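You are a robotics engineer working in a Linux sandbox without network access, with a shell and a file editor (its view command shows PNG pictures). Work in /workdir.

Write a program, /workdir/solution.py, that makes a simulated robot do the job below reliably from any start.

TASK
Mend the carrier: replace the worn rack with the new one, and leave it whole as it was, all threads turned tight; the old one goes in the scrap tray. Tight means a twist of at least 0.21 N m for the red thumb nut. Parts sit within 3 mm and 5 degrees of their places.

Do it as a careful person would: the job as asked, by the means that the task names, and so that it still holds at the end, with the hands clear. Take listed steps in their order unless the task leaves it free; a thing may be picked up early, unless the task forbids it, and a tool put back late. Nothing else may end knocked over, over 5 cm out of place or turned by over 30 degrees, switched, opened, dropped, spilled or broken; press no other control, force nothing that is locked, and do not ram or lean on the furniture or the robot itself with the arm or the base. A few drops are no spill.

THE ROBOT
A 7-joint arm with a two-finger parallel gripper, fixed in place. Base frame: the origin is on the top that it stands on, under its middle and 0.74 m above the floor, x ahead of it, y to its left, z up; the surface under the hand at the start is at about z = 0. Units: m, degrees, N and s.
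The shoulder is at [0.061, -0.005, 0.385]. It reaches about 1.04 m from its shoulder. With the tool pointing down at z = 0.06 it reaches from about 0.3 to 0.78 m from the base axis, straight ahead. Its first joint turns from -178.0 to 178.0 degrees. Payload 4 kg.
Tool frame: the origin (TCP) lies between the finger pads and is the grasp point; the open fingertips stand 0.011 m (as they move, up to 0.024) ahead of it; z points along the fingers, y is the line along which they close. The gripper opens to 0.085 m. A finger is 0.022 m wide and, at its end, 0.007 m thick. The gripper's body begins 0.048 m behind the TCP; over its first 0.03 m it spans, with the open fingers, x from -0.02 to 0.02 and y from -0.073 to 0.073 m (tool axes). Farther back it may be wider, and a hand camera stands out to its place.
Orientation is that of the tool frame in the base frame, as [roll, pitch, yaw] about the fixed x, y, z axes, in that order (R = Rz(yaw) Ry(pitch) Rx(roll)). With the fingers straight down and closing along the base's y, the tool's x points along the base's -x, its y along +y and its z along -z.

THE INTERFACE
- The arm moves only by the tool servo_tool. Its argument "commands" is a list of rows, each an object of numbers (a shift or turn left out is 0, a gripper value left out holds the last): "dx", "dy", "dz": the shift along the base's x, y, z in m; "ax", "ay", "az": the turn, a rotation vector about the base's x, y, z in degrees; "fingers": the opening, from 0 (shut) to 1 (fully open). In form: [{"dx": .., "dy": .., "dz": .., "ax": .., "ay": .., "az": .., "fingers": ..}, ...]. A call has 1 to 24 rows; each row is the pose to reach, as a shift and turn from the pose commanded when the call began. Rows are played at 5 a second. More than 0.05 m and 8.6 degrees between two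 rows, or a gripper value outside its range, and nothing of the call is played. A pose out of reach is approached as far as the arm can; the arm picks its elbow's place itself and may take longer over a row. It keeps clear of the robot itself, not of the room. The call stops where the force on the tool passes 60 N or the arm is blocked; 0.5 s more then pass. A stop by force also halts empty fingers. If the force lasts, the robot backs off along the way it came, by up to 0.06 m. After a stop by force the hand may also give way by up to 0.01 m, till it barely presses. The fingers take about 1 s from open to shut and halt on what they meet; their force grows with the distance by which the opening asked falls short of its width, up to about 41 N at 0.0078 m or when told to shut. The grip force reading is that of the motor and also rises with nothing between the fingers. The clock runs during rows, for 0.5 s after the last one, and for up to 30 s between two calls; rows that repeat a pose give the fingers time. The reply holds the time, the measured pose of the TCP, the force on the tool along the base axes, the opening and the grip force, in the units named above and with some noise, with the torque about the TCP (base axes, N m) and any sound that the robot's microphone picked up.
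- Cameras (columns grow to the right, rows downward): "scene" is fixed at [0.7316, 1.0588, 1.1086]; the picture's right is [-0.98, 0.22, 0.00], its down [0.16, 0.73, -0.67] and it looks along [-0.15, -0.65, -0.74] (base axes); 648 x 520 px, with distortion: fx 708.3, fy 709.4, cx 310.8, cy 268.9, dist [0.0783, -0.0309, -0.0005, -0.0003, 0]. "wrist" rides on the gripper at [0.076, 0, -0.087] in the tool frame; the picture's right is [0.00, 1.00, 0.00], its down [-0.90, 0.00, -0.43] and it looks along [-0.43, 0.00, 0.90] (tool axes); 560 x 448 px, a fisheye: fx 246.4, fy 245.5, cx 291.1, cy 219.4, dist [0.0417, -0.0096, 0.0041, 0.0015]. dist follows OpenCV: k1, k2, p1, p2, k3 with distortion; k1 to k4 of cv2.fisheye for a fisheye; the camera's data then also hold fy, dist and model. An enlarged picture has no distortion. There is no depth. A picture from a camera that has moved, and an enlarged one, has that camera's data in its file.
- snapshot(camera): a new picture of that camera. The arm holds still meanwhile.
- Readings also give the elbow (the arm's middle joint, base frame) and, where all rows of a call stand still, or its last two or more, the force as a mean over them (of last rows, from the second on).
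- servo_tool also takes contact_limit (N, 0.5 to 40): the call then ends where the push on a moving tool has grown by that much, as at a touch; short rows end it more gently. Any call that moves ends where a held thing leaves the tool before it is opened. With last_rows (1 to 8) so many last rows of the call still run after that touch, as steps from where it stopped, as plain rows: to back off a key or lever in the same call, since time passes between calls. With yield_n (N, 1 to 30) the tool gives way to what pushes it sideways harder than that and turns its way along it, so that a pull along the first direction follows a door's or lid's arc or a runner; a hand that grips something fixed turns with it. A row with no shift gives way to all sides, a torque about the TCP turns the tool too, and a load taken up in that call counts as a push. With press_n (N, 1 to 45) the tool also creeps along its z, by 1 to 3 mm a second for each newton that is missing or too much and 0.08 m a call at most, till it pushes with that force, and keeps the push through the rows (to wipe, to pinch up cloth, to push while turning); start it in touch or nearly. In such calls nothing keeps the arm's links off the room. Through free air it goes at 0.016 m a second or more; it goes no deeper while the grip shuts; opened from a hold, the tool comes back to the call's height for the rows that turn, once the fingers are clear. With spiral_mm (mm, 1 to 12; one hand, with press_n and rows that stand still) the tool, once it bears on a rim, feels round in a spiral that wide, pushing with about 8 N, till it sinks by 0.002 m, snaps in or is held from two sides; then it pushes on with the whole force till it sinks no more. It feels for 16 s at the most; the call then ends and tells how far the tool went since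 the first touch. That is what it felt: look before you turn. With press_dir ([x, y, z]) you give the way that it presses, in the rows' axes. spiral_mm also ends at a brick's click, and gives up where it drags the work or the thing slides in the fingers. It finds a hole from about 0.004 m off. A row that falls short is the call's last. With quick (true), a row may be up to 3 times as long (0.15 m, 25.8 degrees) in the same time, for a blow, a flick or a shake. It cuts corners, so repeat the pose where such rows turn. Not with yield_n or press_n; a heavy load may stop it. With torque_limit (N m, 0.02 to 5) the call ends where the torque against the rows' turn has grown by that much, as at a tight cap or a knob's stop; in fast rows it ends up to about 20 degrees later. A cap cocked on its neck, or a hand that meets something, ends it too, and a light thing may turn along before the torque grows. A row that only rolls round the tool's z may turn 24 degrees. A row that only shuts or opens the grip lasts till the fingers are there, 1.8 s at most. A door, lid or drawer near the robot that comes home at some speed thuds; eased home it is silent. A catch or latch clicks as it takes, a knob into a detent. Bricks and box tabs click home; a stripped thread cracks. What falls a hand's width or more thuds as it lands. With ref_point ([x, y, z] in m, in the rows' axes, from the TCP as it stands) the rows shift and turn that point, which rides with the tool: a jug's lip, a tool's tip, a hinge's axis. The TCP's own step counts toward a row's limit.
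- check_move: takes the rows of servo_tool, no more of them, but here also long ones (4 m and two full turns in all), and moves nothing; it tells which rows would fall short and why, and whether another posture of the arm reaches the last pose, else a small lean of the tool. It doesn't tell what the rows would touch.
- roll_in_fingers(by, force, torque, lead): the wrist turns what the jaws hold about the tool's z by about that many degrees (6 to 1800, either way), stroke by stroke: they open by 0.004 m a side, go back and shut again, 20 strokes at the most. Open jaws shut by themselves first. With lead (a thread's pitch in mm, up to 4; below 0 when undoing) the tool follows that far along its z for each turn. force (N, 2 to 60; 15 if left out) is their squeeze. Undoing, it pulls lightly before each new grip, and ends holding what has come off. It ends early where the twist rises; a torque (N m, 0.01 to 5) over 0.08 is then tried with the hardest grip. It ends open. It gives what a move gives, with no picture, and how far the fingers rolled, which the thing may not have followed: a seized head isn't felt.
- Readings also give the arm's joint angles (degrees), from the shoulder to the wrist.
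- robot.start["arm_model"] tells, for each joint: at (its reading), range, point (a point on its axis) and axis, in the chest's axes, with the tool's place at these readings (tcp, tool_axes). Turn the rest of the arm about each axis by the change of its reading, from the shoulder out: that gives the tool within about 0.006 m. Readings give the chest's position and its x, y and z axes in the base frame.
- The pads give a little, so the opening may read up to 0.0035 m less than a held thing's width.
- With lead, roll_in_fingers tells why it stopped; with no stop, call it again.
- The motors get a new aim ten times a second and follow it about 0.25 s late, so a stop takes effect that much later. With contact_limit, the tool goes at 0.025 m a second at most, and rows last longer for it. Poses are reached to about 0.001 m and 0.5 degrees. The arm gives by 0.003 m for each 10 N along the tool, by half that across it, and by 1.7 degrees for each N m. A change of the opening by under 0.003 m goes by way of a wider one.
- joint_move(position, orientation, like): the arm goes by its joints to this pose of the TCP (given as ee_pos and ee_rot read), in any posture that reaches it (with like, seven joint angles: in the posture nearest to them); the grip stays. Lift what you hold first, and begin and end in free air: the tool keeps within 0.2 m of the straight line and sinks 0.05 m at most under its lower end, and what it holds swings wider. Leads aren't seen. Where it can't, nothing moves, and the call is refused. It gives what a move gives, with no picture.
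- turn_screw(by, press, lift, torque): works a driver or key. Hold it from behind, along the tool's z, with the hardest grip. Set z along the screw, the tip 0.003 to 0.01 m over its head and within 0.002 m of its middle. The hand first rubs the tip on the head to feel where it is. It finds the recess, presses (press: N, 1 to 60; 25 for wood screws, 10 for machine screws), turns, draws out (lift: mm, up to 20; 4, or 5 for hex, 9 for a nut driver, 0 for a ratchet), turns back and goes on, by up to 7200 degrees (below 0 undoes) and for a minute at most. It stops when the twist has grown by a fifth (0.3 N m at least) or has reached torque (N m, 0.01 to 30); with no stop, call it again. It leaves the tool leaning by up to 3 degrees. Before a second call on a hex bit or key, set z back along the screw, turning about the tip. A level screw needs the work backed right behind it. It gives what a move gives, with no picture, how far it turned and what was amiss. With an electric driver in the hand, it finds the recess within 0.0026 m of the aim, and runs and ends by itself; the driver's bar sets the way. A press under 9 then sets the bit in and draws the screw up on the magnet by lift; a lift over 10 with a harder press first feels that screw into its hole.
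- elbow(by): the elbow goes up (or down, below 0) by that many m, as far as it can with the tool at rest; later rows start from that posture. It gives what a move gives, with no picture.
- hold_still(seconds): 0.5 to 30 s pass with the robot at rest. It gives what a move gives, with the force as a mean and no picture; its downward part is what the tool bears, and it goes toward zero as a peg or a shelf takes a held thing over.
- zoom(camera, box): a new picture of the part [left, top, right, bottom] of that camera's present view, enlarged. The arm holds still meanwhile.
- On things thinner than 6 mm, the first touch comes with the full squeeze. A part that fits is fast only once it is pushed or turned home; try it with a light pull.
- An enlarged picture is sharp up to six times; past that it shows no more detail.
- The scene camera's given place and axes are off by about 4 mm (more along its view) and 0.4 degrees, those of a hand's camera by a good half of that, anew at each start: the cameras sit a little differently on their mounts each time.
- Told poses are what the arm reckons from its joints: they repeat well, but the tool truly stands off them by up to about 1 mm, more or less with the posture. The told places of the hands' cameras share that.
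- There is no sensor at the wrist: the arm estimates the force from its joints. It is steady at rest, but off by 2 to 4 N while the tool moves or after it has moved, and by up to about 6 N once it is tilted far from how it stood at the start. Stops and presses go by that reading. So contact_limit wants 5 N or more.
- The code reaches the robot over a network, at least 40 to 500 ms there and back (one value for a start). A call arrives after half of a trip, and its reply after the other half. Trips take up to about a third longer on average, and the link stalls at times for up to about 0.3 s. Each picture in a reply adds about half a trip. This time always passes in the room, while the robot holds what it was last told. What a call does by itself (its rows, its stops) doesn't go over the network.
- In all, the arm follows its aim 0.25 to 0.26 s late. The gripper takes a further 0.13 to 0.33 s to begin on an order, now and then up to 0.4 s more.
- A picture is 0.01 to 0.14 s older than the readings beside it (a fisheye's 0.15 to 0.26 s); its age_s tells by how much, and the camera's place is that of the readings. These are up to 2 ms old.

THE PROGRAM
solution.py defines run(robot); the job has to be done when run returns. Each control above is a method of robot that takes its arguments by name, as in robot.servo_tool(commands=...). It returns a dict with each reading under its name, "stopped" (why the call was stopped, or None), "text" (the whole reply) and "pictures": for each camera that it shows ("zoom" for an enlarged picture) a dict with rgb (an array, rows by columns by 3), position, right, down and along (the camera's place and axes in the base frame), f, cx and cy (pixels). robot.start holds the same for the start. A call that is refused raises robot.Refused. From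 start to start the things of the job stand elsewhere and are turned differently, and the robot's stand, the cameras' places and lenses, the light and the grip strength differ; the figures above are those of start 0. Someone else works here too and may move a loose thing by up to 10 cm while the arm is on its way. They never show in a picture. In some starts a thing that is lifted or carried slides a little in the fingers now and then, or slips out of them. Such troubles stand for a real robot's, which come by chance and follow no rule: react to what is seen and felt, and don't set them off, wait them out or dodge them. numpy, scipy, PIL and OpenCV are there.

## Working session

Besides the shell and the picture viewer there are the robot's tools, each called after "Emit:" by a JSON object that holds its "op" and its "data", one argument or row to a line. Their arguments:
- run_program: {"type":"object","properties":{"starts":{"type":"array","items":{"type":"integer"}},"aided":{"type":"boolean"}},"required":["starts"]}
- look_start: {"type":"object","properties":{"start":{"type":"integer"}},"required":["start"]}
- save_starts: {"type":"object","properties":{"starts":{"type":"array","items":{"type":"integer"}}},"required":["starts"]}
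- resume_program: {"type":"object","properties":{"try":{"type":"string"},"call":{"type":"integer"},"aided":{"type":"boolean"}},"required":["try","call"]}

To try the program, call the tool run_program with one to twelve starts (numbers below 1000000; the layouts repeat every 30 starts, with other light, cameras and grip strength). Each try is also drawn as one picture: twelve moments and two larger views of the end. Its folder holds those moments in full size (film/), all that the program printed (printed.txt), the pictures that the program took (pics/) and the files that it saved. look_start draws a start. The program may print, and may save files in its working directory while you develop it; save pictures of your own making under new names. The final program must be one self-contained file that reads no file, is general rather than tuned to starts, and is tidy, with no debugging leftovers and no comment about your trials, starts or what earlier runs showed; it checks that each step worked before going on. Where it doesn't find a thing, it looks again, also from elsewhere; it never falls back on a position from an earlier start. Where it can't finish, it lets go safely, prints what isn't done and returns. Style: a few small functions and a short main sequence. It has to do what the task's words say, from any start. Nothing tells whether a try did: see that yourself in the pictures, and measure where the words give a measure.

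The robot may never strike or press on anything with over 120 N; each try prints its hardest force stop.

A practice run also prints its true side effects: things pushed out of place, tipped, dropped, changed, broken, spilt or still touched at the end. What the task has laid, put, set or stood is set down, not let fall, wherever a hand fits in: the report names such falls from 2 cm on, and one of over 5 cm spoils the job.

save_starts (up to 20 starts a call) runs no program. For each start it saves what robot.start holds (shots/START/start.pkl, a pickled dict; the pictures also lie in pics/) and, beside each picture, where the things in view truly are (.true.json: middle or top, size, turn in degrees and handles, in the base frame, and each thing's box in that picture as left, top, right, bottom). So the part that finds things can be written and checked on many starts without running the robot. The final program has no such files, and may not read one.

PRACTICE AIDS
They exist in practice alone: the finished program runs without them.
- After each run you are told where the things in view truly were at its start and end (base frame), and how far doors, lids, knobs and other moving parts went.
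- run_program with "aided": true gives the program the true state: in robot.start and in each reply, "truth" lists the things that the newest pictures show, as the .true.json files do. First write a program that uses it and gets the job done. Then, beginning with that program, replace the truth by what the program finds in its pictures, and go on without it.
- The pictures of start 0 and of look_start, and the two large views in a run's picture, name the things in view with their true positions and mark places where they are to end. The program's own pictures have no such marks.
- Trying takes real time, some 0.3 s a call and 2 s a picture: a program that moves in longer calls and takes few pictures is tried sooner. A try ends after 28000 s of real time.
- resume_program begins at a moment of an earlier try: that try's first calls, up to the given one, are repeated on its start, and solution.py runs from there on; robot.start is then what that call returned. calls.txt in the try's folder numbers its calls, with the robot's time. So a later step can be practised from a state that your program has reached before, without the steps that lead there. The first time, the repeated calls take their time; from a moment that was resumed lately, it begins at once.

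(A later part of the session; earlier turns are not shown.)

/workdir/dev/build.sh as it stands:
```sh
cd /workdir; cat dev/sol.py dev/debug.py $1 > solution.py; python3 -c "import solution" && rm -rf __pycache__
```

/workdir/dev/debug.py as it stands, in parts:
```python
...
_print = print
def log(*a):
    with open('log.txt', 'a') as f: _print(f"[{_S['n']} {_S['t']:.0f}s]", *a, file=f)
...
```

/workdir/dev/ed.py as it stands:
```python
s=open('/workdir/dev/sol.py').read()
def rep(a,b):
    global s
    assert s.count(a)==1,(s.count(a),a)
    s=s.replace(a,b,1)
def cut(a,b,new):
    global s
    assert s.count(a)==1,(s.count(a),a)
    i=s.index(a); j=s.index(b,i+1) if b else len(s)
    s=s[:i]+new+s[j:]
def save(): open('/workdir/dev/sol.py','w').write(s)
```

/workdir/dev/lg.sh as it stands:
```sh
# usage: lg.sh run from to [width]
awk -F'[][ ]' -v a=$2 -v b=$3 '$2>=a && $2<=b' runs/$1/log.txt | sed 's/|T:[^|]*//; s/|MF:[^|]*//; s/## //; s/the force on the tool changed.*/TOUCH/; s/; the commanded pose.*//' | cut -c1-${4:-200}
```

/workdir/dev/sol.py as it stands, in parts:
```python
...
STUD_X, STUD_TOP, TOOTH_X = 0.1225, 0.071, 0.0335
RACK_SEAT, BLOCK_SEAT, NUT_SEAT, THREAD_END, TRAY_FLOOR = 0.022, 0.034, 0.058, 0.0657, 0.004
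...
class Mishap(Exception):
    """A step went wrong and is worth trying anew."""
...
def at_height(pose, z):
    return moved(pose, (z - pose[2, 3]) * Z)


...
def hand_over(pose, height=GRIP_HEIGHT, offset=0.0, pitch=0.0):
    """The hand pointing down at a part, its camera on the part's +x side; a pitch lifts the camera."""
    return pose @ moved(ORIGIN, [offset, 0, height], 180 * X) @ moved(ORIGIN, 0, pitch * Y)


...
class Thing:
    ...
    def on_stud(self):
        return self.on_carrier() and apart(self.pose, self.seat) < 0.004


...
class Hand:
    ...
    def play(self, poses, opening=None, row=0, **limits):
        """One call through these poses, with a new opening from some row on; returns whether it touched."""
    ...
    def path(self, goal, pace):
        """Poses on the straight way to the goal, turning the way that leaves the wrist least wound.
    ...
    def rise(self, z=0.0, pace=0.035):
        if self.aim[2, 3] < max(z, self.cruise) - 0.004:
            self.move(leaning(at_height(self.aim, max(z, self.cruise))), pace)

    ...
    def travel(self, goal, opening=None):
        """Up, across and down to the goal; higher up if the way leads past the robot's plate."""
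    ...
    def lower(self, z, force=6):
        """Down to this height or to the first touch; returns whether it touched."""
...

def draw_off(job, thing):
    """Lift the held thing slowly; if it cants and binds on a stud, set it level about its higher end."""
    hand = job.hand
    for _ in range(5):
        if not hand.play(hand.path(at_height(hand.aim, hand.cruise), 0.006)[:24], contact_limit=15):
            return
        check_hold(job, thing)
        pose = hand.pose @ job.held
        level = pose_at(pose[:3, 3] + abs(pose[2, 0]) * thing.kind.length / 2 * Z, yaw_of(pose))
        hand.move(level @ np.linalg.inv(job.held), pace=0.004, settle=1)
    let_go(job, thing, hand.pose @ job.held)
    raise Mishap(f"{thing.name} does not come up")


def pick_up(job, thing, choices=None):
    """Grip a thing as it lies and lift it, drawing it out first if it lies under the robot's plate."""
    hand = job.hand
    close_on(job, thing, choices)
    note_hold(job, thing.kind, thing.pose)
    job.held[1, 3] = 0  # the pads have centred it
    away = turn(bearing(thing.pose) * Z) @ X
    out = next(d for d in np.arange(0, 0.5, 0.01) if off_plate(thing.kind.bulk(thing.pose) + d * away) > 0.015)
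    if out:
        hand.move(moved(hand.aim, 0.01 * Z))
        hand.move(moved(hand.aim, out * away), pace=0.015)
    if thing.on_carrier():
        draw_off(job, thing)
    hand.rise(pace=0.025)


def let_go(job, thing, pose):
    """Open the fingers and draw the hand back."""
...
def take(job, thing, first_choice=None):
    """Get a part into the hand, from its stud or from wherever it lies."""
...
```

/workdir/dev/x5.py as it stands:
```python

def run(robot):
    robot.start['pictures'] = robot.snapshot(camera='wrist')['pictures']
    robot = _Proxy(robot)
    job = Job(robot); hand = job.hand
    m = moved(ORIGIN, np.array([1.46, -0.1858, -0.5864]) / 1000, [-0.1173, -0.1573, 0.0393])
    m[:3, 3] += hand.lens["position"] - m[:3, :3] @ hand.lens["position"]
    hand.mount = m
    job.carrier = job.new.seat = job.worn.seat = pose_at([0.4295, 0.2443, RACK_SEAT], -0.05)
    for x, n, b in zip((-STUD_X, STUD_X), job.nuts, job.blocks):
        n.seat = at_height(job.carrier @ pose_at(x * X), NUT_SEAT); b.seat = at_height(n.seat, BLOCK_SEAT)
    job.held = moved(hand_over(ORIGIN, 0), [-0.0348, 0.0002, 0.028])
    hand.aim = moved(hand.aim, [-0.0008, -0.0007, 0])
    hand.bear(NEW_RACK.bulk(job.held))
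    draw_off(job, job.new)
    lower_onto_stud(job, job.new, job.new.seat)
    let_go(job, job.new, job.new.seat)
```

View /workdir/dev/v.png

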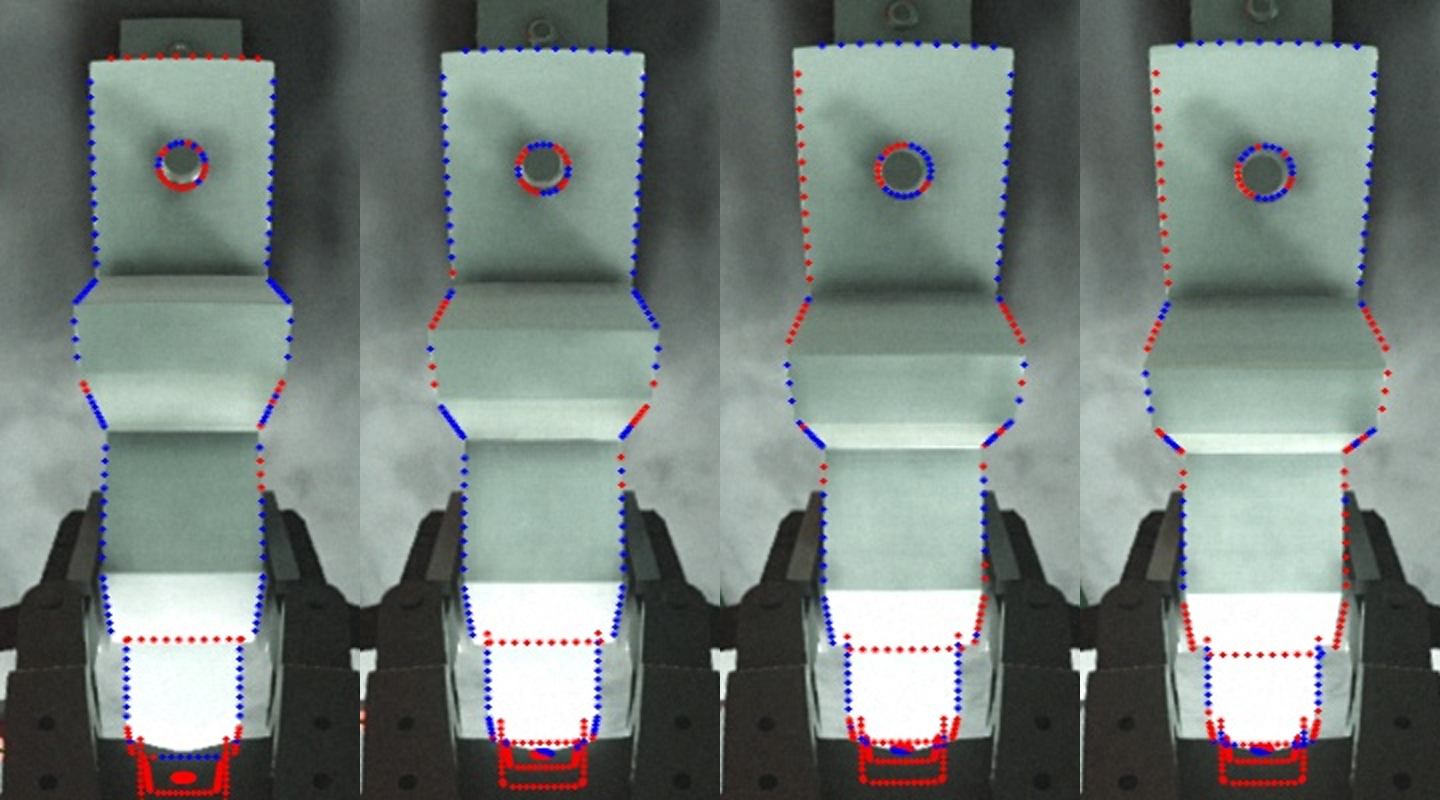

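```bash
cd /workdir && python3 - <<'E'
exec(open('dev/ed.py').read())
cut('def draw_off(','def pick_up(job','''def press_home(hand, rack):
    """Free a rack that has canted on its studs: press its ends down in turn, the fingertips astride the studs."""
    home = 0
    for end in (-STUD_X, STUD_X) * 3:
        hand.travel(hand_over(rack.seat, STUD_TOP + 0.01, end), opening=0.015)
        hand.lower(RACK_SEAT + 0.026, 12)
        log('pressed', end, hand.pose[2, 3])  # DEBUG
        home = home + 1 if hand.pose[2, 3] < RACK_SEAT + 0.038 else 0
        if home == 2:
            rack.pose = rack.seat
            break
    hand.rise()


def draw_off(job, thing):
    """Lift the held thing slowly, and let go of it if it binds."""
    hand = job.hand
    if hand.play(hand.path(at_height(hand.aim, hand.cruise), 0.006)[:24], contact_limit=15):
        let_go(job, thing, hand.pose @ job.held)
        if thing.kind.long and thing.on_stud():
            press_home(hand, thing)
        raise Mishap(f"{thing.name} does not come up")


''')
save()
E
python3 - <<'E'
s=open('/workdir/dev/x5.py').read()
s=s.replace('''    draw_off(job, job.new)
''','''    with suppress(Mishap): draw_off(job, job.new)
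    r = robot.snapshot(camera='scene'); _print([t for t in r['truth'] if t['name']=='rack'])
    take(job, job.new)
''')
open('/workdir/dev/x5.py','w').write(s)
E
sh dev/build.sh dev/x5.py
```

```text
(no output)
```

Emit:
{"op": "resume_program", "data": {
  "try": "020_start27",
  "call": 219,
  "aided": true
}}

```text
start 27: the program ran to its end; ended at 592 s after 42 calls; force stops 0; side effects: none; picture: runs/022_start27/film.png
truly, at the start (base frame, m): rack middle [0.023, 0.385, 0.018], turned -26.0 degrees; green end block middle [0.308, 0.245, 0.046], turned 0.0 degrees; green end block middle [0.553, 0.245, 0.046], turned 0.0 degrees; red thumb nut middle [0.308, 0.245, 0.066], turned 0.0 degrees; red thumb nut middle [0.553, 0.245, 0.066], turned 0.0 degrees; worn rack middle [0.43, 0.245, 0.04], turned 0.0 degrees; mend scrap top [0.72, 0.37, 0.004], turned 0.0 degrees; leaflet middle [0.419, 0.574, 0.133], turned 4.0 degrees
truly, at the end (base frame, m): rack middle [0.43, 0.245, 0.04], turned 180.0 degrees; green end block middle [0.35, 0.356, 0.012], turned 0.0 degrees; green end block middle [0.59, 0.135, 0.012], turned 0.0 degrees; red thumb nut middle [0.65, 0.235, 0.008], turned -111.0 degrees; worn rack middle [0.709, 0.365, 0.022], turned 1.0 degrees; mend scrap top [0.721, 0.364, 0.004], turned 1.0 degrees; scrap tray middle [0.721, 0.364, 0.018], turned 1.0 degrees; leaflet middle [0.419, 0.574, 0.133], turned 4.0 degrees
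[{'name': 'rack', 'centre': [0.43, 0.245, 0.04], 'size': [0.288, 0.034, 0.036], 'yaw': 180.0, 'tilt': 0, 'foot_top_z': [0.022, 0.058]}]
```

```bash
cd /workdir && sed 's/; the commanded pose.*//; s/the force on the tool changed.*/TOUCH/; s/|q:[^|]*//' runs/022_start27/log.txt | cut -c1-200
```

```text
[1 520s] ## servo 8 pos:[0.4652,0.2443,0.0722]|rot:[-180.0,-0.4,-0.1]|F:[2.1,-0.8,-0.7]|T:[0.37,-0.2,-0.22]|op:0.034|ff:41.1|stopped in row 3:TOUCH
[2 522s] ## servo 1 pos:[0.4653,0.2444,0.0723]|rot:[180.0,-0.3,-0.1]|F:[1.7,-1.6,0.1]|MF:[1.63,-1.37,-0.44]|T:[0.44,0.22,-0.05]|op:0.0464|ff:0.0
[3 524s] ## servo 2 pos:[0.464,0.2439,0.1149]|rot:[-179.9,-0.4,-0.2]|F:[0.5,0.1,-0.2]|T:[0.06,0.33,0.03]|op:0.0464|ff:0.1
[4 525s] ## servo 5 pos:[0.3066,0.2443,0.1147]|rot:[179.9,0.2,-0.2]|F:[2.1,0.1,-0.9]|T:[-0.02,0.42,-0.16]|op:0.0143|ff:0.0
[5 527s] ## servo 3 pos:[0.3062,0.2443,0.1026]|rot:[179.9,0.3,-0.2]|F:[1.1,-0.3,0.3]|MF:[1.05,-0.38,0.34]|T:[0.09,0.27,-0.11]|op:0.0143|ff:0.1
[5 527s] arrive (-0.8,0.1,0.4|-0.10,-0.30,0.15)
[6 529s] ## servo 10 pos:[0.3066,0.2443,0.0717]|rot:[179.9,0.3,-0.2]|F:[1.2,0.4,-0.5]|T:[0.08,0.41,-0.39]|op:0.0143|ff:0.1|stopped in row 8:TOUCH
[6 529s] pressed -0.1225 0.0717
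[7 530s] ## servo 2 pos:[0.3064,0.2449,0.116]|rot:[-180.0,0.2,-0.2]|F:[2.5,-1.1,-1.1]|T:[0.22,0.51,-0.13]|op:0.0143|ff:0.0
[8 533s] ## servo 8 pos:[0.5515,0.2439,0.1152]|rot:[179.9,0.5,-0.2]|F:[1.3,-1.8,0.3]|T:[0.12,0.49,-0.17]|op:0.0143|ff:0.1
[9 534s] ## servo 3 pos:[0.5515,0.2443,0.1032]|rot:[179.9,0.3,-0.2]|F:[0.2,-1.7,0.3]|MF:[0.5,-1.72,0.32]|T:[0.33,0.28,-0.1]|op:0.0143|ff:0.1
[9 534s] arrive (-0.5,-0.1,-0.2|-0.10,-0.30,0.15)
[10 536s] ## servo 10 pos:[0.5523,0.2448,0.0861]|rot:[179.9,0.3,-0.2]|F:[1.2,-1.7,-0.6]|T:[0.33,0.33,-0.12]|op:0.0143|ff:0.1|stopped in row 6:TOUCH
[10 536s] pressed 0.1225 0.0861
[11 537s] ## servo 1 pos:[0.5515,0.2448,0.1156]|rot:[-180.0,0.3,-0.2]|F:[1.2,-1.1,-0.2]|T:[0.12,0.4,-0.2]|op:0.0143|ff:0.1
[12 539s] ## servo 8 pos:[0.307,0.2441,0.1155]|rot:[179.9,0.1,-0.2]|F:[0.8,-1.3,0.2]|T:[0.32,0.48,-0.08]|op:0.0143|ff:0.0
[13 541s] ## servo 3 pos:[0.3065,0.2449,0.1034]|rot:[179.9,0.3,-0.2]|F:[0.7,-0.6,0.4]|MF:[0.76,-0.43,0.38]|T:[0.19,0.37,-0.01]|op:0.0143|ff:0.0
[13 541s] arrive (-0.5,-0.5,-0.4|-0.10,-0.30,0.15)
[14 543s] ## servo 10 pos:[0.3065,0.2445,0.0706]|rot:[179.9,0.3,-0.2]|F:[0.6,-1.2,-0.4]|T:[0.32,0.15,0.01]|op:0.0143|ff:0.0|stopped in row 8:TOUCH
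[14 543s] pressed -0.1225 0.0706
[15 544s] ## servo 2 pos:[0.3064,0.2446,0.1156]|rot:[180.0,0.2,-0.2]|F:[1.0,1.0,-1.7]|T:[0.01,0.44,-0.02]|op:0.0143|ff:0.1
[16 547s] ## servo 8 pos:[0.5522,0.244,0.1157]|rot:[179.9,0.5,-0.2]|F:[0.7,-0.5,-0.1]|T:[0.02,0.27,-0.04]|op:0.0143|ff:0.2
[17 548s] ## servo 3 pos:[0.5518,0.2444,0.1035]|rot:[179.9,0.3,-0.2]|F:[1.6,-2.1,1.5]|MF:[1.74,-2.24,1.16]|T:[0.28,0.31,-0.02]|op:0.0143|ff:0.0
[17 548s] arrive (-0.2,-0.2,-0.5|-0.10,-0.30,0.15)
[18 550s] ## servo 10 pos:[0.5513,0.2439,0.0845]|rot:[179.9,0.3,-0.2]|F:[1.1,-0.5,0.6]|T:[0.01,0.36,0.1]|op:0.0143|ff:0.0|stopped in row 6:TOUCH
[18 550s] pressed 0.1225 0.0845
[19 552s] ## servo 1 pos:[0.5514,0.2448,0.1142]|rot:[179.9,0.3,-0.2]|F:[1.6,-1.1,0.4]|T:[0.31,0.42,-0.07]|op:0.0143|ff:0.2
[20 554s] ## servo 8 pos:[0.3067,0.2446,0.1151]|rot:[179.9,0.2,-0.2]|F:[2.4,-0.7,0.6]|T:[0.22,0.55,-0.12]|op:0.0143|ff:0.0
[21 556s] ## servo 3 pos:[0.3067,0.2448,0.1036]|rot:[179.9,0.3,-0.2]|F:[0.9,-1.8,0.4]|MF:[1.22,-1.18,1.14]|T:[0.39,0.3,0.06]|op:0.0143|ff:0.1
[21 556s] arrive (-0.3,-0.4,-0.6|-0.10,-0.30,0.15)
[22 559s] ## servo 10 pos:[0.3073,0.2451,0.058]|rot:[179.9,0.3,-0.2]|F:[1.4,-0.5,1.1]|T:[0.26,0.2,0.12]|op:0.0143|ff:0.1|stopped in row 10:TOUCH
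[22 559s] pressed -0.1225 0.058
[23 561s] ## servo 2 pos:[0.3065,0.2446,0.115]|rot:[-180.0,0.2,-0.2]|F:[1.3,-0.5,-0.8]|T:[0.01,0.62,-0.08]|op:0.0143|ff:0.0
[24 563s] ## servo 8 pos:[0.552,0.2438,0.1152]|rot:[179.9,0.5,-0.2]|F:[-0.5,-0.8,0.3]|T:[0.25,0.02,-0.13]|op:0.0143|ff:0.0
[25 564s] ## servo 3 pos:[0.5514,0.2446,0.1032]|rot:[179.9,0.3,-0.2]|F:[-0.3,-1.2,-1.6]|MF:[0.02,-0.93,-1.28]|T:[0.39,0.18,-0.19]|op:0.0143|ff:0.1
[25 564s] arrive (-0.6,-0.4,-0.2|-0.10,-0.30,0.15)
[26 567s] ## servo 10 pos:[0.5516,0.2446,0.058]|rot:[179.9,0.3,-0.2]|F:[1.0,-0.4,1.7]|T:[0.19,0.2,-0.09]|op:0.0143|ff:0.1|stopped in row 10:TOUCH
[26 567s] pressed 0.1225 0.058
[27 568s] ## servo 2 pos:[0.5515,0.2441,0.1146]|rot:[179.9,0.3,-0.2]|F:[2.1,0.9,-1.5]|T:[-0.1,0.39,-0.18]|op:0.0143|ff:0.1
[28 568s] grip the new rack (33.5,0.0,27.5|180.00,0.00,0.00) 9.6
[29 570s] ## servo 3 pos:[0.4622,0.2444,0.1156]|rot:[179.9,0.1,-0.2]|F:[1.8,-0.7,-0.2]|T:[0.13,0.46,-0.21]|op:0.0483|ff:0.1
[30 572s] ## servo 3 pos:[0.4627,0.2444,0.0941]|rot:[179.9,0.3,-0.2]|F:[1.4,0.6,-0.5]|MF:[1.34,0.65,-0.04]|T:[-0.06,0.36,-0.12]|op:0.0483|ff:0.0
[30 572s] arrive (-0.3,-0.1,0.4|-0.10,-0.30,0.15)
[31 574s] ## servo 8 pos:[0.4629,0.2446,0.0497]|rot:[179.9,0.3,-0.2]|F:[1.2,-0.9,1.8]|T:[0.18,0.2,-0.02]|op:0.0483|ff:0.0
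[32 575s] ## servo 1 pos:[0.4629,0.2446,0.0496]|rot:[179.9,0.3,-0.2]|F:[1.0,-1.1,1.3]|MF:[0.86,-1.13,1.47]|T:[0.18,0.17,-0.05]|op:0.0483|ff:0.2
[33 577s] ## servo 1 pos:[0.4629,0.2445,0.0497]|rot:[179.9,0.2,-0.2]|F:[0.4,-1.6,0.0]|MF:[0.69,-1.23,1.34]|T:[0.27,0.03,0.03]|op:0.034|ff:40.6
[34 580s] ## servo 11 pos:[0.4626,0.2445,0.1151]|rot:[179.9,0.2,-0.2]|F:[0.3,-1.4,-2.8]|T:[0.33,0.27,-0.28]|op:0.034|ff:40.9
[35 582s] ## servo 3 pos:[0.4626,0.2445,0.1155]|rot:[179.9,0.2,-0.2]|F:[0.1,-1.5,-3.0]|MF:[0.42,-1.4,-3.07]|T:[0.34,0.23,-0.24]|op:0.034|ff:40.7
[35 582s] arrive (-0.2,-0.2,0.3|-0.10,-0.20,0.15)
[36 582s] fit1 white 0 0 (430.0,244.4,87.7|-0.18,0.25,-0.11) q=0.53 n=276 ERR [ 0.1 -0.5 -0.3] yaw -0.1 tilt 0
[36 582s] held the new rack (-32.5,0.1,27.9|-0.08,-0.05,-0.09) 0.53
[37 584s] ## servo 5 pos:[0.4625,0.244,0.1045]|rot:[179.9,0.2,-0.2]|F:[1.3,-0.8,-1.7]|MF:[1.38,-0.44,-1.4]|T:[0.22,0.32,-0.08]|op:0.034|ff:41.2
[37 584s] hone (-0.1,0.4,-1.6|-0.10,-0.20,0.15)
[38 586s] ## servo 3 pos:[0.4624,0.2452,0.1028]|rot:[179.9,0.2,-0.2]|F:[1.4,-1.5,-2.1]|MF:[1.15,-1.72,-1.93]|T:[0.14,0.31,-0.1]|op:0.034|ff:41.1
[38 586s] align (-0.3,0.8,53.0|-0.10,0.20,-0.15)
[39 589s] ## servo 10 pos:[0.4629,0.2447,0.0496]|rot:[179.9,0.2,-0.2]|F:[1.7,-1.6,-1.2]|T:[0.11,0.25,-0.04]|op:0.034|ff:40.6|stopped in row 10:TOUCH
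[39 589s] lowered True -0.3493778840186895 (0.2,0.3,-0.2|-0.10,0.20,-0.15)
[40 590s] ## servo 1 pos:[0.4629,0.2447,0.0497]|rot:[179.9,0.2,-0.2]|F:[1.3,-0.3,-0.2]|MF:[1.27,-0.79,-0.42]|T:[0.0,0.24,-0.08]|op:0.0464|ff:0.1
[41 592s] ## servo 2 pos:[0.4622,0.2447,0.1147]|rot:[179.9,0.1,-0.2]|F:[0.9,0.5,-0.3]|T:[0.01,0.3,-0.14]|op:0.0464|ff:0.1
```

```bash
cd /workdir && python3 - <<'E'
exec(open('dev/ed.py').read())
rep('''    for end in (-STUD_X, STUD_X) * 3:
        hand.travel(hand_over(rack.seat, STUD_TOP + 0.01, end), opening=0.015)
        hand.lower(RACK_SEAT + 0.026, 12)
''','''    for end in (-1, 1) * 4:
        hand.travel(hand_over(rack.seat, STUD_TOP + 0.015, end * (STUD_X + 0.011)), opening=0.015)
        hand.lower(RACK_SEAT + 0.022, 25)
''')
save()
E
sh dev/build.sh dev/x5.py
```

```text
(no output)
```

Emit:
{"op": "resume_program", "data": {
  "try": "020_start27",
  "call": 219,
  "aided": true
}}

```text
start 27: the program ran to its end; ended at 571 s after 30 calls; force stops 0; side effects: none; picture: runs/023_start27/film.png
truly, at the start (base frame, m): rack middle [0.023, 0.385, 0.018], turned -26.0 degrees; green end block middle [0.308, 0.245, 0.046], turned 0.0 degrees; green end block middle [0.553, 0.245, 0.046], turned 0.0 degrees; red thumb nut middle [0.308, 0.245, 0.066], turned 0.0 degrees; red thumb nut middle [0.553, 0.245, 0.066], turned 0.0 degrees; worn rack middle [0.43, 0.245, 0.04], turned 0.0 degrees; mend scrap top [0.72, 0.37, 0.004], turned 0.0 degrees; leaflet middle [0.419, 0.574, 0.133], turned 4.0 degrees
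truly, at the end (base frame, m): rack middle [0.43, 0.245, 0.04], turned 180.0 degrees; green end block middle [0.35, 0.356, 0.012], turned 0.0 degrees; green end block middle [0.59, 0.135, 0.012], turned 0.0 degrees; red thumb nut middle [0.65, 0.235, 0.008], turned -111.0 degrees; worn rack middle [0.709, 0.365, 0.022], turned 1.0 degrees; mend scrap top [0.721, 0.364, 0.004], turned 1.0 degrees; scrap tray middle [0.721, 0.364, 0.018], turned 1.0 degrees; leaflet middle [0.419, 0.574, 0.133], turned 4.0 degrees
[{'name': 'rack', 'centre': [0.43, 0.245, 0.04], 'size': [0.288, 0.034, 0.036], 'yaw': -180.0, 'tilt': 0, 'foot_top_z': [0.022, 0.058]}]
```

```bash
cd /workdir && grep -B1 "pressed\|lowered" runs/023_start27/log.txt | sed 's/; the commanded pose.*//; s/the force on the tool changed.*/TOUCH/; s/|q:[^|]*//' | cut -c1-200; sh dev/lg.sh 020_start17 155 200 200 | grep -v "spot\|arrive"
```

```text
[6 530s] ## servo 11 pos:[0.2956,0.2444,0.0701]|rot:[-180.0,0.1,-0.2]|F:[1.4,0.1,0.1]|T:[0.18,0.51,-0.27]|op:0.0143|ff:0.0|stopped in row 9:TOUCH
[6 530s] pressed -1 0.0701
--
[10 538s] ## servo 11 pos:[0.5626,0.2448,0.0579]|rot:[180.0,0.3,-0.2]|F:[0.8,-1.5,0.6]|T:[0.08,0.48,-0.09]|op:0.0143|ff:0.2|stopped in row 11:TOUCH
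[10 538s] pressed 1 0.0579
--
[14 546s] ## servo 11 pos:[0.2958,0.2443,0.0579]|rot:[180.0,0.2,-0.2]|F:[1.0,-0.6,1.1]|T:[0.16,0.49,-0.1]|op:0.0143|ff:0.0|stopped in row 11:TOUCH
[14 546s] pressed -1 0.0579
--
[27 568s] ## servo 10 pos:[0.463,0.2444,0.0499]|rot:[180.0,0.2,-0.1]|F:[0.9,-0.8,-0.8]|T:[0.22,0.1,0.06]|op:0.034|ff:41.3|stopped in row 10:TOUCH
[27 568s] lowered True 0.11635993556136787 (0.1,0.1,0.2|-0.00,0.20,-0.05)
[155 414s] servo 1 pos:[0.4805,0.1261,0.1148]|rot:[-180.0,-0.2,45.0]|F:[0.4,-0.7,0.5]|op:0.0|ff:28.5|q:[2.4,44.5,-20.9,107.6,27.3,32.7,3.8]
[155 414s] PRINT Amiss: injected drop
[156 416s] servo 1 pos:[0.4804,0.1261,0.1147]|rot:[-180.0,-0.2,45.0]|F:[0.7,-0.1,0.7]|op:0.0505|ff:0.1|q:[2.4,44.5,-20.9,107.6,27.3,32.7,3.8]
[157 417s] servo 3 pos:[0.4806,0.1255,0.1452]|rot:[-180.0,-0.3,44.9]|F:[0.2,0.3,0.1]|op:0.0505|ff:0.1|q:[0.8,41.1,-23.2,106.9,25.3,36.9,5.7]
[158 419s] servo 4 pos:[0.4804,0.1262,0.1997]|rot:[-180.0,-0.2,45.0]|F:[1.2,-0.2,0.4]|op:0.0853|ff:0.0|q:[-1.5,35.5,-26.6,104.3,21.4,45.0,8.8]
[159 419s] fit37 yellow 0 0 (508.9,134.0,-0.6|0.00,0.00,30.15) q=0.48 n=303 ERR [-0.1  1.   0.4] yaw 0.1 tilt 90
[159 419s] fit38 yellow 90 0 (509.1,133.3,0.0|0.00,0.00,30.18) q=0.89 n=255 ERR [0.1 0.3 0. ] yaw 0.2 tilt 90
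[160 422s] servo 4 pos:[0.5373,0.1501,0.1998]|rot:[-179.9,0.0,30.2]|F:[0.0,-0.6,0.2]|op:0.0853|ff:0.0|q:[3.9,40.8,-21.8,91.5,17.9,51.2,-2.0]
[161 422s] fit39 yellow 0 0 (509.3,136.0,0.5|0.00,0.00,30.47) q=0.41 n=292 ERR [0.3 3.  1.5] yaw 0.5 tilt 90
[161 422s] fit40 yellow 90 0 (509.2,134.1,0.6|0.00,0.00,30.22) q=0.86 n=275 ERR [0.2 1.1 0.6] yaw 0.2 tilt 90
[161 422s] located the worn rack 90 0 (509.2,134.1,0.0|0.00,0.00,30.22)
[161 422s] STEP scrap the worn rack 1
[162 426s] servo 9 pos:[0.4098,-0.0411,0.2]|rot:[180.0,-0.3,44.8]|F:[0.4,-0.8,0.0]|op:0.0853|ff:0.0|q:[-28.8,27.6,-29.0,120.4,21.7,36.8,29.8]
[163 426s] fit41 red 0 0 (400.7,-78.9,-7.9|0.00,0.00,39.05) q=0.88 n=88 ERR [ 0.7 -1.9 -8.4] yaw 0.0 tilt 0
[163 426s] located the scrap tray 0 0 (400.7,-78.9,0.0|0.00,0.00,39.05)
[164 430s] servo 9 pos:[0.5379,0.151,0.2]|rot:[179.9,0.0,30.1]|F:[0.1,0.1,-0.3]|op:0.0853|ff:0.1|q:[4.3,40.8,-21.5,91.4,18.0,51.3,-2.2]
[165 430s] fit42 yellow 0 0 (508.5,135.4,-0.1|0.00,0.00,30.38) q=0.46 n=292 ERR [-0.5  2.4  0.9] yaw 0.4 tilt 90
[165 430s] fit43 yellow 90 0 (508.8,133.9,0.3|0.00,0.00,30.23) q=0.86 n=275 ERR [-0.2  0.9  0.3] yaw 0.2 tilt 90
[165 430s] located the worn rack 90 0 (508.8,133.9,0.0|0.00,0.00,30.23)
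[165 430s] grip the worn rack (-33.5,0.0,39.0|180.00,0.00,0.00) 2.6
[166 434s] servo 4 pos:[0.4791,0.1168,0.1145]|rot:[179.9,0.0,30.1]|F:[0.3,0.5,0.1]|op:0.0499|ff:0.1|q:[4.1,43.5,-16.7,108.3,22.5,31.4,-5.7]
[167 435s] servo 3 pos:[0.4793,0.1171,0.0837]|rot:[179.9,0.0,30.1]|F:[0.6,0.3,0.3]|op:0.0505|ff:0.0|q:[5.7,47.2,-14.4,108.6,23.8,27.1,-7.0]
[168 438s] servo 8 pos:[0.48,0.1169,0.0387]|rot:[179.9,0.0,30.1]|F:[0.2,-0.4,0.3]|op:0.0505|ff:0.1|q:[7.9,52.8,-11.2,108.3,25.3,21.3,-8.3]
[169 439s] servo 1 pos:[0.4797,0.1169,0.0389]|rot:[179.9,0.0,30.1]|F:[0.5,0.0,0.0]|op:0.0505|ff:0.0|q:[7.9,52.8,-11.2,108.3,25.3,21.3,-8.4]
[170 441s] servo 1 pos:[0.4799,0.1169,0.0389]|rot:[-180.0,-0.1,30.1]|F:[0.7,0.0,-1.0]|op:0.036|ff:37.5|q:[7.8,52.8,-11.2,108.4,25.3,21.2,-8.3]
[171 443s] servo 4 pos:[0.4796,0.1166,0.1268]|rot:[179.9,0.2,30.1]|F:[0.8,0.0,-2.5]|op:0.036|ff:37.5|q:[2.9,42.4,-18.6,107.8,22.9,33.7,-6.2]
[172 446s] servo 1 pos:[0.4795,0.1172,0.1511]|rot:[179.9,0.1,30.1]|F:[0.4,-0.9,-2.4]|op:0.036|ff:37.1|q:[1.9,39.7,-20.1,107.0,21.4,37.2,-4.9]
[172 446s] PRINT INJECT drop 3 14
[173 448s] servo 6 pos:[0.6168,0.2606,0.1514]|rot:[-179.9,-0.2,75.1]|F:[-0.7,-0.8,1.2]|op:0.0853|ff:0.1|q:[11.2,59.4,-30.9,65.2,29.5,62.7,32.4]
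[174 451s] servo 1 pos:[0.6168,0.2606,0.1515]|rot:[-179.9,-0.2,75.1]|F:[-0.6,0.0,0.7]|op:0.0|ff:30.3|q:[11.2,59.4,-30.9,65.2,29.5,62.7,32.4]
[174 451s] PRINT Amiss: injected drop
[175 453s] servo 1 pos:[0.6168,0.2605,0.1514]|rot:[-179.9,-0.2,75.1]|F:[-0.7,0.1,0.1]|op:0.0524|ff:0.2|q:[11.2,59.4,-30.9,65.2,29.5,62.6,32.4]
[176 455s] servo 6 pos:[0.6484,0.3166,0.2]|rot:[179.9,-0.2,44.9]|F:[0.2,0.1,-0.3]|op:0.0853|ff:0.0|q:[20.4,62.2,-24.3,45.0,22.1,75.8,7.0]
[177 455s] fit44 yellow 0 0 (618.1,251.0,8.1|0.00,0.00,57.15) q=0.42 n=298 ERR [ 1.1  1.  -2.9] yaw 0.1 tilt 100
[177 455s] fit45 yellow 90 0 (617.4,246.6,9.8|0.00,0.00,57.08) q=0.64 n=275 ERR [ 0.4 -3.4 -2.2] yaw 0.1 tilt 100
[177 455s] fit46 yellow -90 0 (616.5,247.9,0.2|0.00,0.00,57.26) q=0.29 n=275 ERR [ -0.5  -2.1 -11.8] yaw 0.3 tilt 100
[177 455s] fit47 yellow 180 0 (618.2,250.8,-0.2|0.00,0.00,57.16) q=0.55 n=240 ERR [  1.2   0.8 -11.2] yaw 0.2 tilt 100
[177 455s] fit48 yellow 0 0 (623.0,260.5,23.2|5.27,-5.73,56.60) q=0.56 n=298 ERR [ 6.4  8.1 12.1] yaw -0.4 tilt 100
[177 455s] fit49 yellow 90 0 (619.4,251.4,11.9|2.05,-4.98,56.71) q=0.72 n=275 ERR [ 2.1 -0.2 -0.2] yaw -0.3 tilt 100
[177 455s] fit50 yellow -90 0 (612.4,243.2,17.3|4.79,1.92,57.29) q=0.37 n=275 ERR [-3.1 -7.1  5.2] yaw 0.3 tilt 100
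[177 455s] fit51 yellow 180 0 (618.5,253.4,23.8|5.11,1.13,57.15) q=0.56 n=234 ERR [ 3.1  2.8 12.7] yaw 0.2 tilt 100
[177 455s] fit52 yellow 0 0 (618.7,255.4,14.0|8.06,-4.27,56.67) q=0.57 n=293 ERR [3.1 2.9 2.8] yaw -0.3 tilt 100
[177 455s] fit53 yellow 0 0 (618.2,253.6,20.1|6.12,2.07,57.21) q=0.61 n=293 ERR [3.2 3.1 8.9] yaw 0.2 tilt 100
[177 455s] fit54 yellow 90 0 (616.4,251.0,9.0|6.76,-4.23,56.79) q=0.87 n=275 ERR [ 0.4 -1.2 -3.2] yaw -0.2 tilt 100
[177 455s] fit55 yellow 90 0 (619.6,251.6,12.2|2.04,-5.06,56.70) q=0.71 n=275 ERR [2.3 0.  0.1] yaw -0.3 tilt 100
[178 461s] servo 4 pos:[0.6347,0.2787,0.1997]|rot:[179.8,-0.1,56.6]|F:[-0.9,0.1,1.1]|op:0.0853|ff:0.0|q:[15.4,58.0,-26.7,55.7,24.0,70.7,18.0]
[179 461s] fit56 yellow 0 0 (618.4,250.2,5.1|0.00,0.00,57.05) q=0.46 n=292 ERR [ 1.4  0.2 -5.9] yaw 0.0 tilt 100
[179 461s] fit57 yellow 90 0 (618.0,246.5,9.3|0.00,0.00,56.84) q=0.68 n=275 ERR [ 1.  -3.5 -2.7] yaw -0.2 tilt 100
[179 461s] fit58 yellow -90 0 (624.3,256.7,13.9|0.00,0.00,56.55) q=0.32 n=275 ERR [7.3 6.7 1.9] yaw -0.5 tilt 100
[179 461s] fit59 yellow 180 0 (618.9,250.6,0.0|0.00,0.00,56.91) q=0.55 n=234 ERR [  1.9   0.6 -11. ] yaw -0.1 tilt 100
[179 461s] fit60 yellow 0 0 (618.0,250.4,26.0|2.68,-1.21,56.79) q=0.55 n=293 ERR [ 1.5 -0.4 14.9] yaw -0.2 tilt 100
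[179 461s] fit61 yellow 90 0 (618.1,250.6,9.7|4.05,-4.11,56.66) q=0.81 n=275 ERR [ 1.4 -1.1 -2.4] yaw -0.3 tilt 100
[179 461s] located the worn rack 90 0 (618.1,250.6,9.7|4.05,-4.11,56.66)
[179 461s] STEP scrap the worn rack 2
[180 468s] servo 14 pos:[0.4263,-0.0575,0.2002]|rot:[179.7,0.0,39.3]|F:[-0.2,0.0,-1.0]|op:0.0853|ff:0.0|q:[-28.8,29.0,-26.9,117.2,21.1,38.3,27.3]
[181 468s] fit62 red 0 0 (400.3,-78.5,-7.6|0.00,0.00,39.08) q=0.89 n=88 ERR [ 0.3 -1.5 -8.1] yaw 0.1 tilt 0
[181 468s] located the scrap tray 0 0 (400.3,-78.5,0.0|0.00,0.00,39.08)
[182 472s] servo 14 pos:[0.6363,0.2786,0.1992]|rot:[179.9,-0.1,56.5]|F:[0.5,-0.8,-0.6]|op:0.0853|ff:0.1|q:[15.2,58.4,-27.1,55.2,24.3,71.0,18.0]
[183 472s] fit63 yellow 0 0 (619.7,252.3,8.3|0.00,0.00,56.99) q=0.42 n=292 ERR [ 2.7  2.3 -2.7] yaw -0.0 tilt 100
[183 472s] fit64 yellow 90 0 (617.8,246.6,8.7|0.00,0.00,56.89) q=0.69 n=275 ERR [ 0.8 -3.4 -3.3] yaw -0.1 tilt 100
[183 472s] fit65 yellow -90 0 (617.5,247.7,1.3|0.00,0.00,56.76) q=0.28 n=275 ERR [  0.5  -2.3 -10.7] yaw -0.2 tilt 100
[183 472s] fit66 yellow 180 0 (618.8,250.9,0.1|0.00,0.00,56.95) q=0.53 n=234 ERR [  1.8   0.9 -10.9] yaw -0.1 tilt 100
[183 472s] fit67 yellow 0 0 (617.8,250.6,25.1|3.88,-1.02,56.84) q=0.57 n=292 ERR [ 1.6 -0.3 14.1] yaw -0.2 tilt 100
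[183 472s] fit68 yellow 90 0 (619.3,249.5,9.4|0.72,-3.95,56.65) q=0.73 n=275 ERR [ 1.8 -1.6 -2.7] yaw -0.3 tilt 100
[183 472s] located the worn rack 90 0 (619.3,249.5,9.4|0.72,-3.95,56.65)
[183 472s] grip the worn rack (33.5,0.0,39.0|180.00,0.00,0.00) 8.3
[184 477s] servo 3 pos:[0.6366,0.2744,0.1151]|rot:[-179.3,-4.1,56.5]|F:[0.4,-0.4,1.0]|op:0.0505|ff:0.1|q:[11.8,62.7,-28.0,64.1,26.8,55.9,16.6]
[185 479s] servo 3 pos:[0.636,0.2747,0.0954]|rot:[-179.4,-4.1,56.5]|F:[1.3,-0.4,-1.3]|op:0.0505|ff:0.1|q:[12.1,64.3,-27.3,64.6,27.2,53.8,16.3]
[186 481s] servo 8 pos:[0.6363,0.2748,0.05]|rot:[-179.3,-4.0,56.6]|F:[0.4,0.4,0.2]|op:0.0505|ff:0.1|q:[12.7,68.3,-25.9,64.4,28.1,49.8,16.0]
[187 483s] servo 1 pos:[0.6365,0.2748,0.0507]|rot:[-179.3,-4.1,56.6]|F:[0.2,0.2,0.3]|op:0.0505|ff:0.0|q:[12.7,68.2,-25.9,64.4,28.1,49.8,16.0]
[188 485s] servo 1 pos:[0.6361,0.275,0.0513]|rot:[-179.2,-4.1,56.8]|F:[-0.8,-0.9,2.1]|op:0.0384|ff:35.9|q:[12.6,68.3,-26.1,64.3,28.0,50.0,16.3]
[189 487s] servo 4 pos:[0.6364,0.2746,0.127]|rot:[-179.2,-4.0,56.7]|F:[1.2,-0.4,-2.2]|op:0.0369|ff:37.0|q:[12.0,61.7,-27.6,63.6,25.7,57.2,17.4]
[190 490s] servo 1 pos:[0.6361,0.2749,0.1523]|rot:[-179.2,-3.9,56.7]|F:[0.2,-0.5,-1.4]|op:0.0369|ff:36.9|q:[12.0,59.7,-28.1,62.9,24.9,59.8,17.8]
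[190 490s] PRINT INJECT drop 10 13
[191 492s] servo 13 pos:[0.6292,0.4644,0.1516]|rot:[-179.9,-1.8,104.8]|F:[0.9,-1.3,-3.1]|op:0.0369|ff:37.2|q:[38.2,84.1,-32.0,1.4,30.2,94.1,65.7]|out of reach,approached as far as the arm can:row 7 (r
[191 492s] PRINT Amiss: a pose was out of reach
[192 496s] servo 10 pos:[0.4382,0.4863,0.1518]|rot:[179.9,0.2,44.9]|F:[1.6,-0.6,-1.0]|op:0.036|ff:34.8|q:[45.3,56.8,-14.9,64.7,14.4,60.4,-15.9]
[193 496s] fit69 yellow 90 0 (416.9,465.2,110.6|0.13,-5.33,45.11) q=0.63 n=275 ERR [ 0.8  0.1 -0.5] yaw 0.1 tilt 90
[193 496s] held the worn rack (-29.8,-0.2,41.3|0.23,5.53,-0.20) 0.63
[194 499s] servo 3 pos:[0.4388,0.4871,0.0832]|rot:[179.8,5.4,44.9]|F:[0.0,-1.2,-1.4]|op:0.036|ff:35.2|q:[46.1,66.2,-14.1,57.3,13.9,63.3,-14.6]
[195 502s] servo 9 pos:[0.4388,0.487,0.0381]|rot:[179.7,5.6,44.9]|F:[1.0,0.0,-1.5]|op:0.036|ff:35.4|q:[46.4,70.5,-13.5,56.5,14.2,60.1,-14.5]|stopped in row 9:TOUCH
[195 502s] put down -0.16212024406141168
[196 504s] servo 1 pos:[0.4387,0.4871,0.0384]|rot:[179.7,5.6,44.9]|F:[0.3,-0.1,-0.2]|op:0.0484|ff:0.0|q:[46.4,70.4,-13.5,56.5,14.2,60.1,-14.5]
[197 505s] servo 3 pos:[0.4378,0.4867,0.1144]|rot:[179.8,5.6,44.9]|F:[0.5,-1.6,-0.2]|op:0.0484|ff:0.1|q:[46.2,63.7,-14.1,56.7,13.1,66.6,-14.2]
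[197 505s] STEP scrap the worn rack 3
[198 510s] servo 18 pos:[0.4264,-0.0579,0.1994]|rot:[-179.9,0.1,39.1]|F:[0.2,0.2,0.0]|op:0.0853|ff:0.0|q:[-22.1,27.6,-17.4,117.1,13.2,37.2,35.1]
[199 510s] fit70 red 0 0 (400.2,-78.2,-7.4|0.00,0.00,39.09) q=0.88 n=88 ERR [ 0.2 -1.2 -7.9] yaw 0.1 tilt 0
[199 510s] located the scrap tray 0 0 (400.2,-78.2,0.0|0.00,0.00,39.09)
[200 515s] servo 18 pos:[0.4381,0.4868,0.1995]|rot:[180.0,0.2,44.8]|F:[1.0,0.3,0.5]|op:0.0853|ff:0.1|q:[44.9,53.5,-15.9,62.4,13.9,66.0,-15.5]
```

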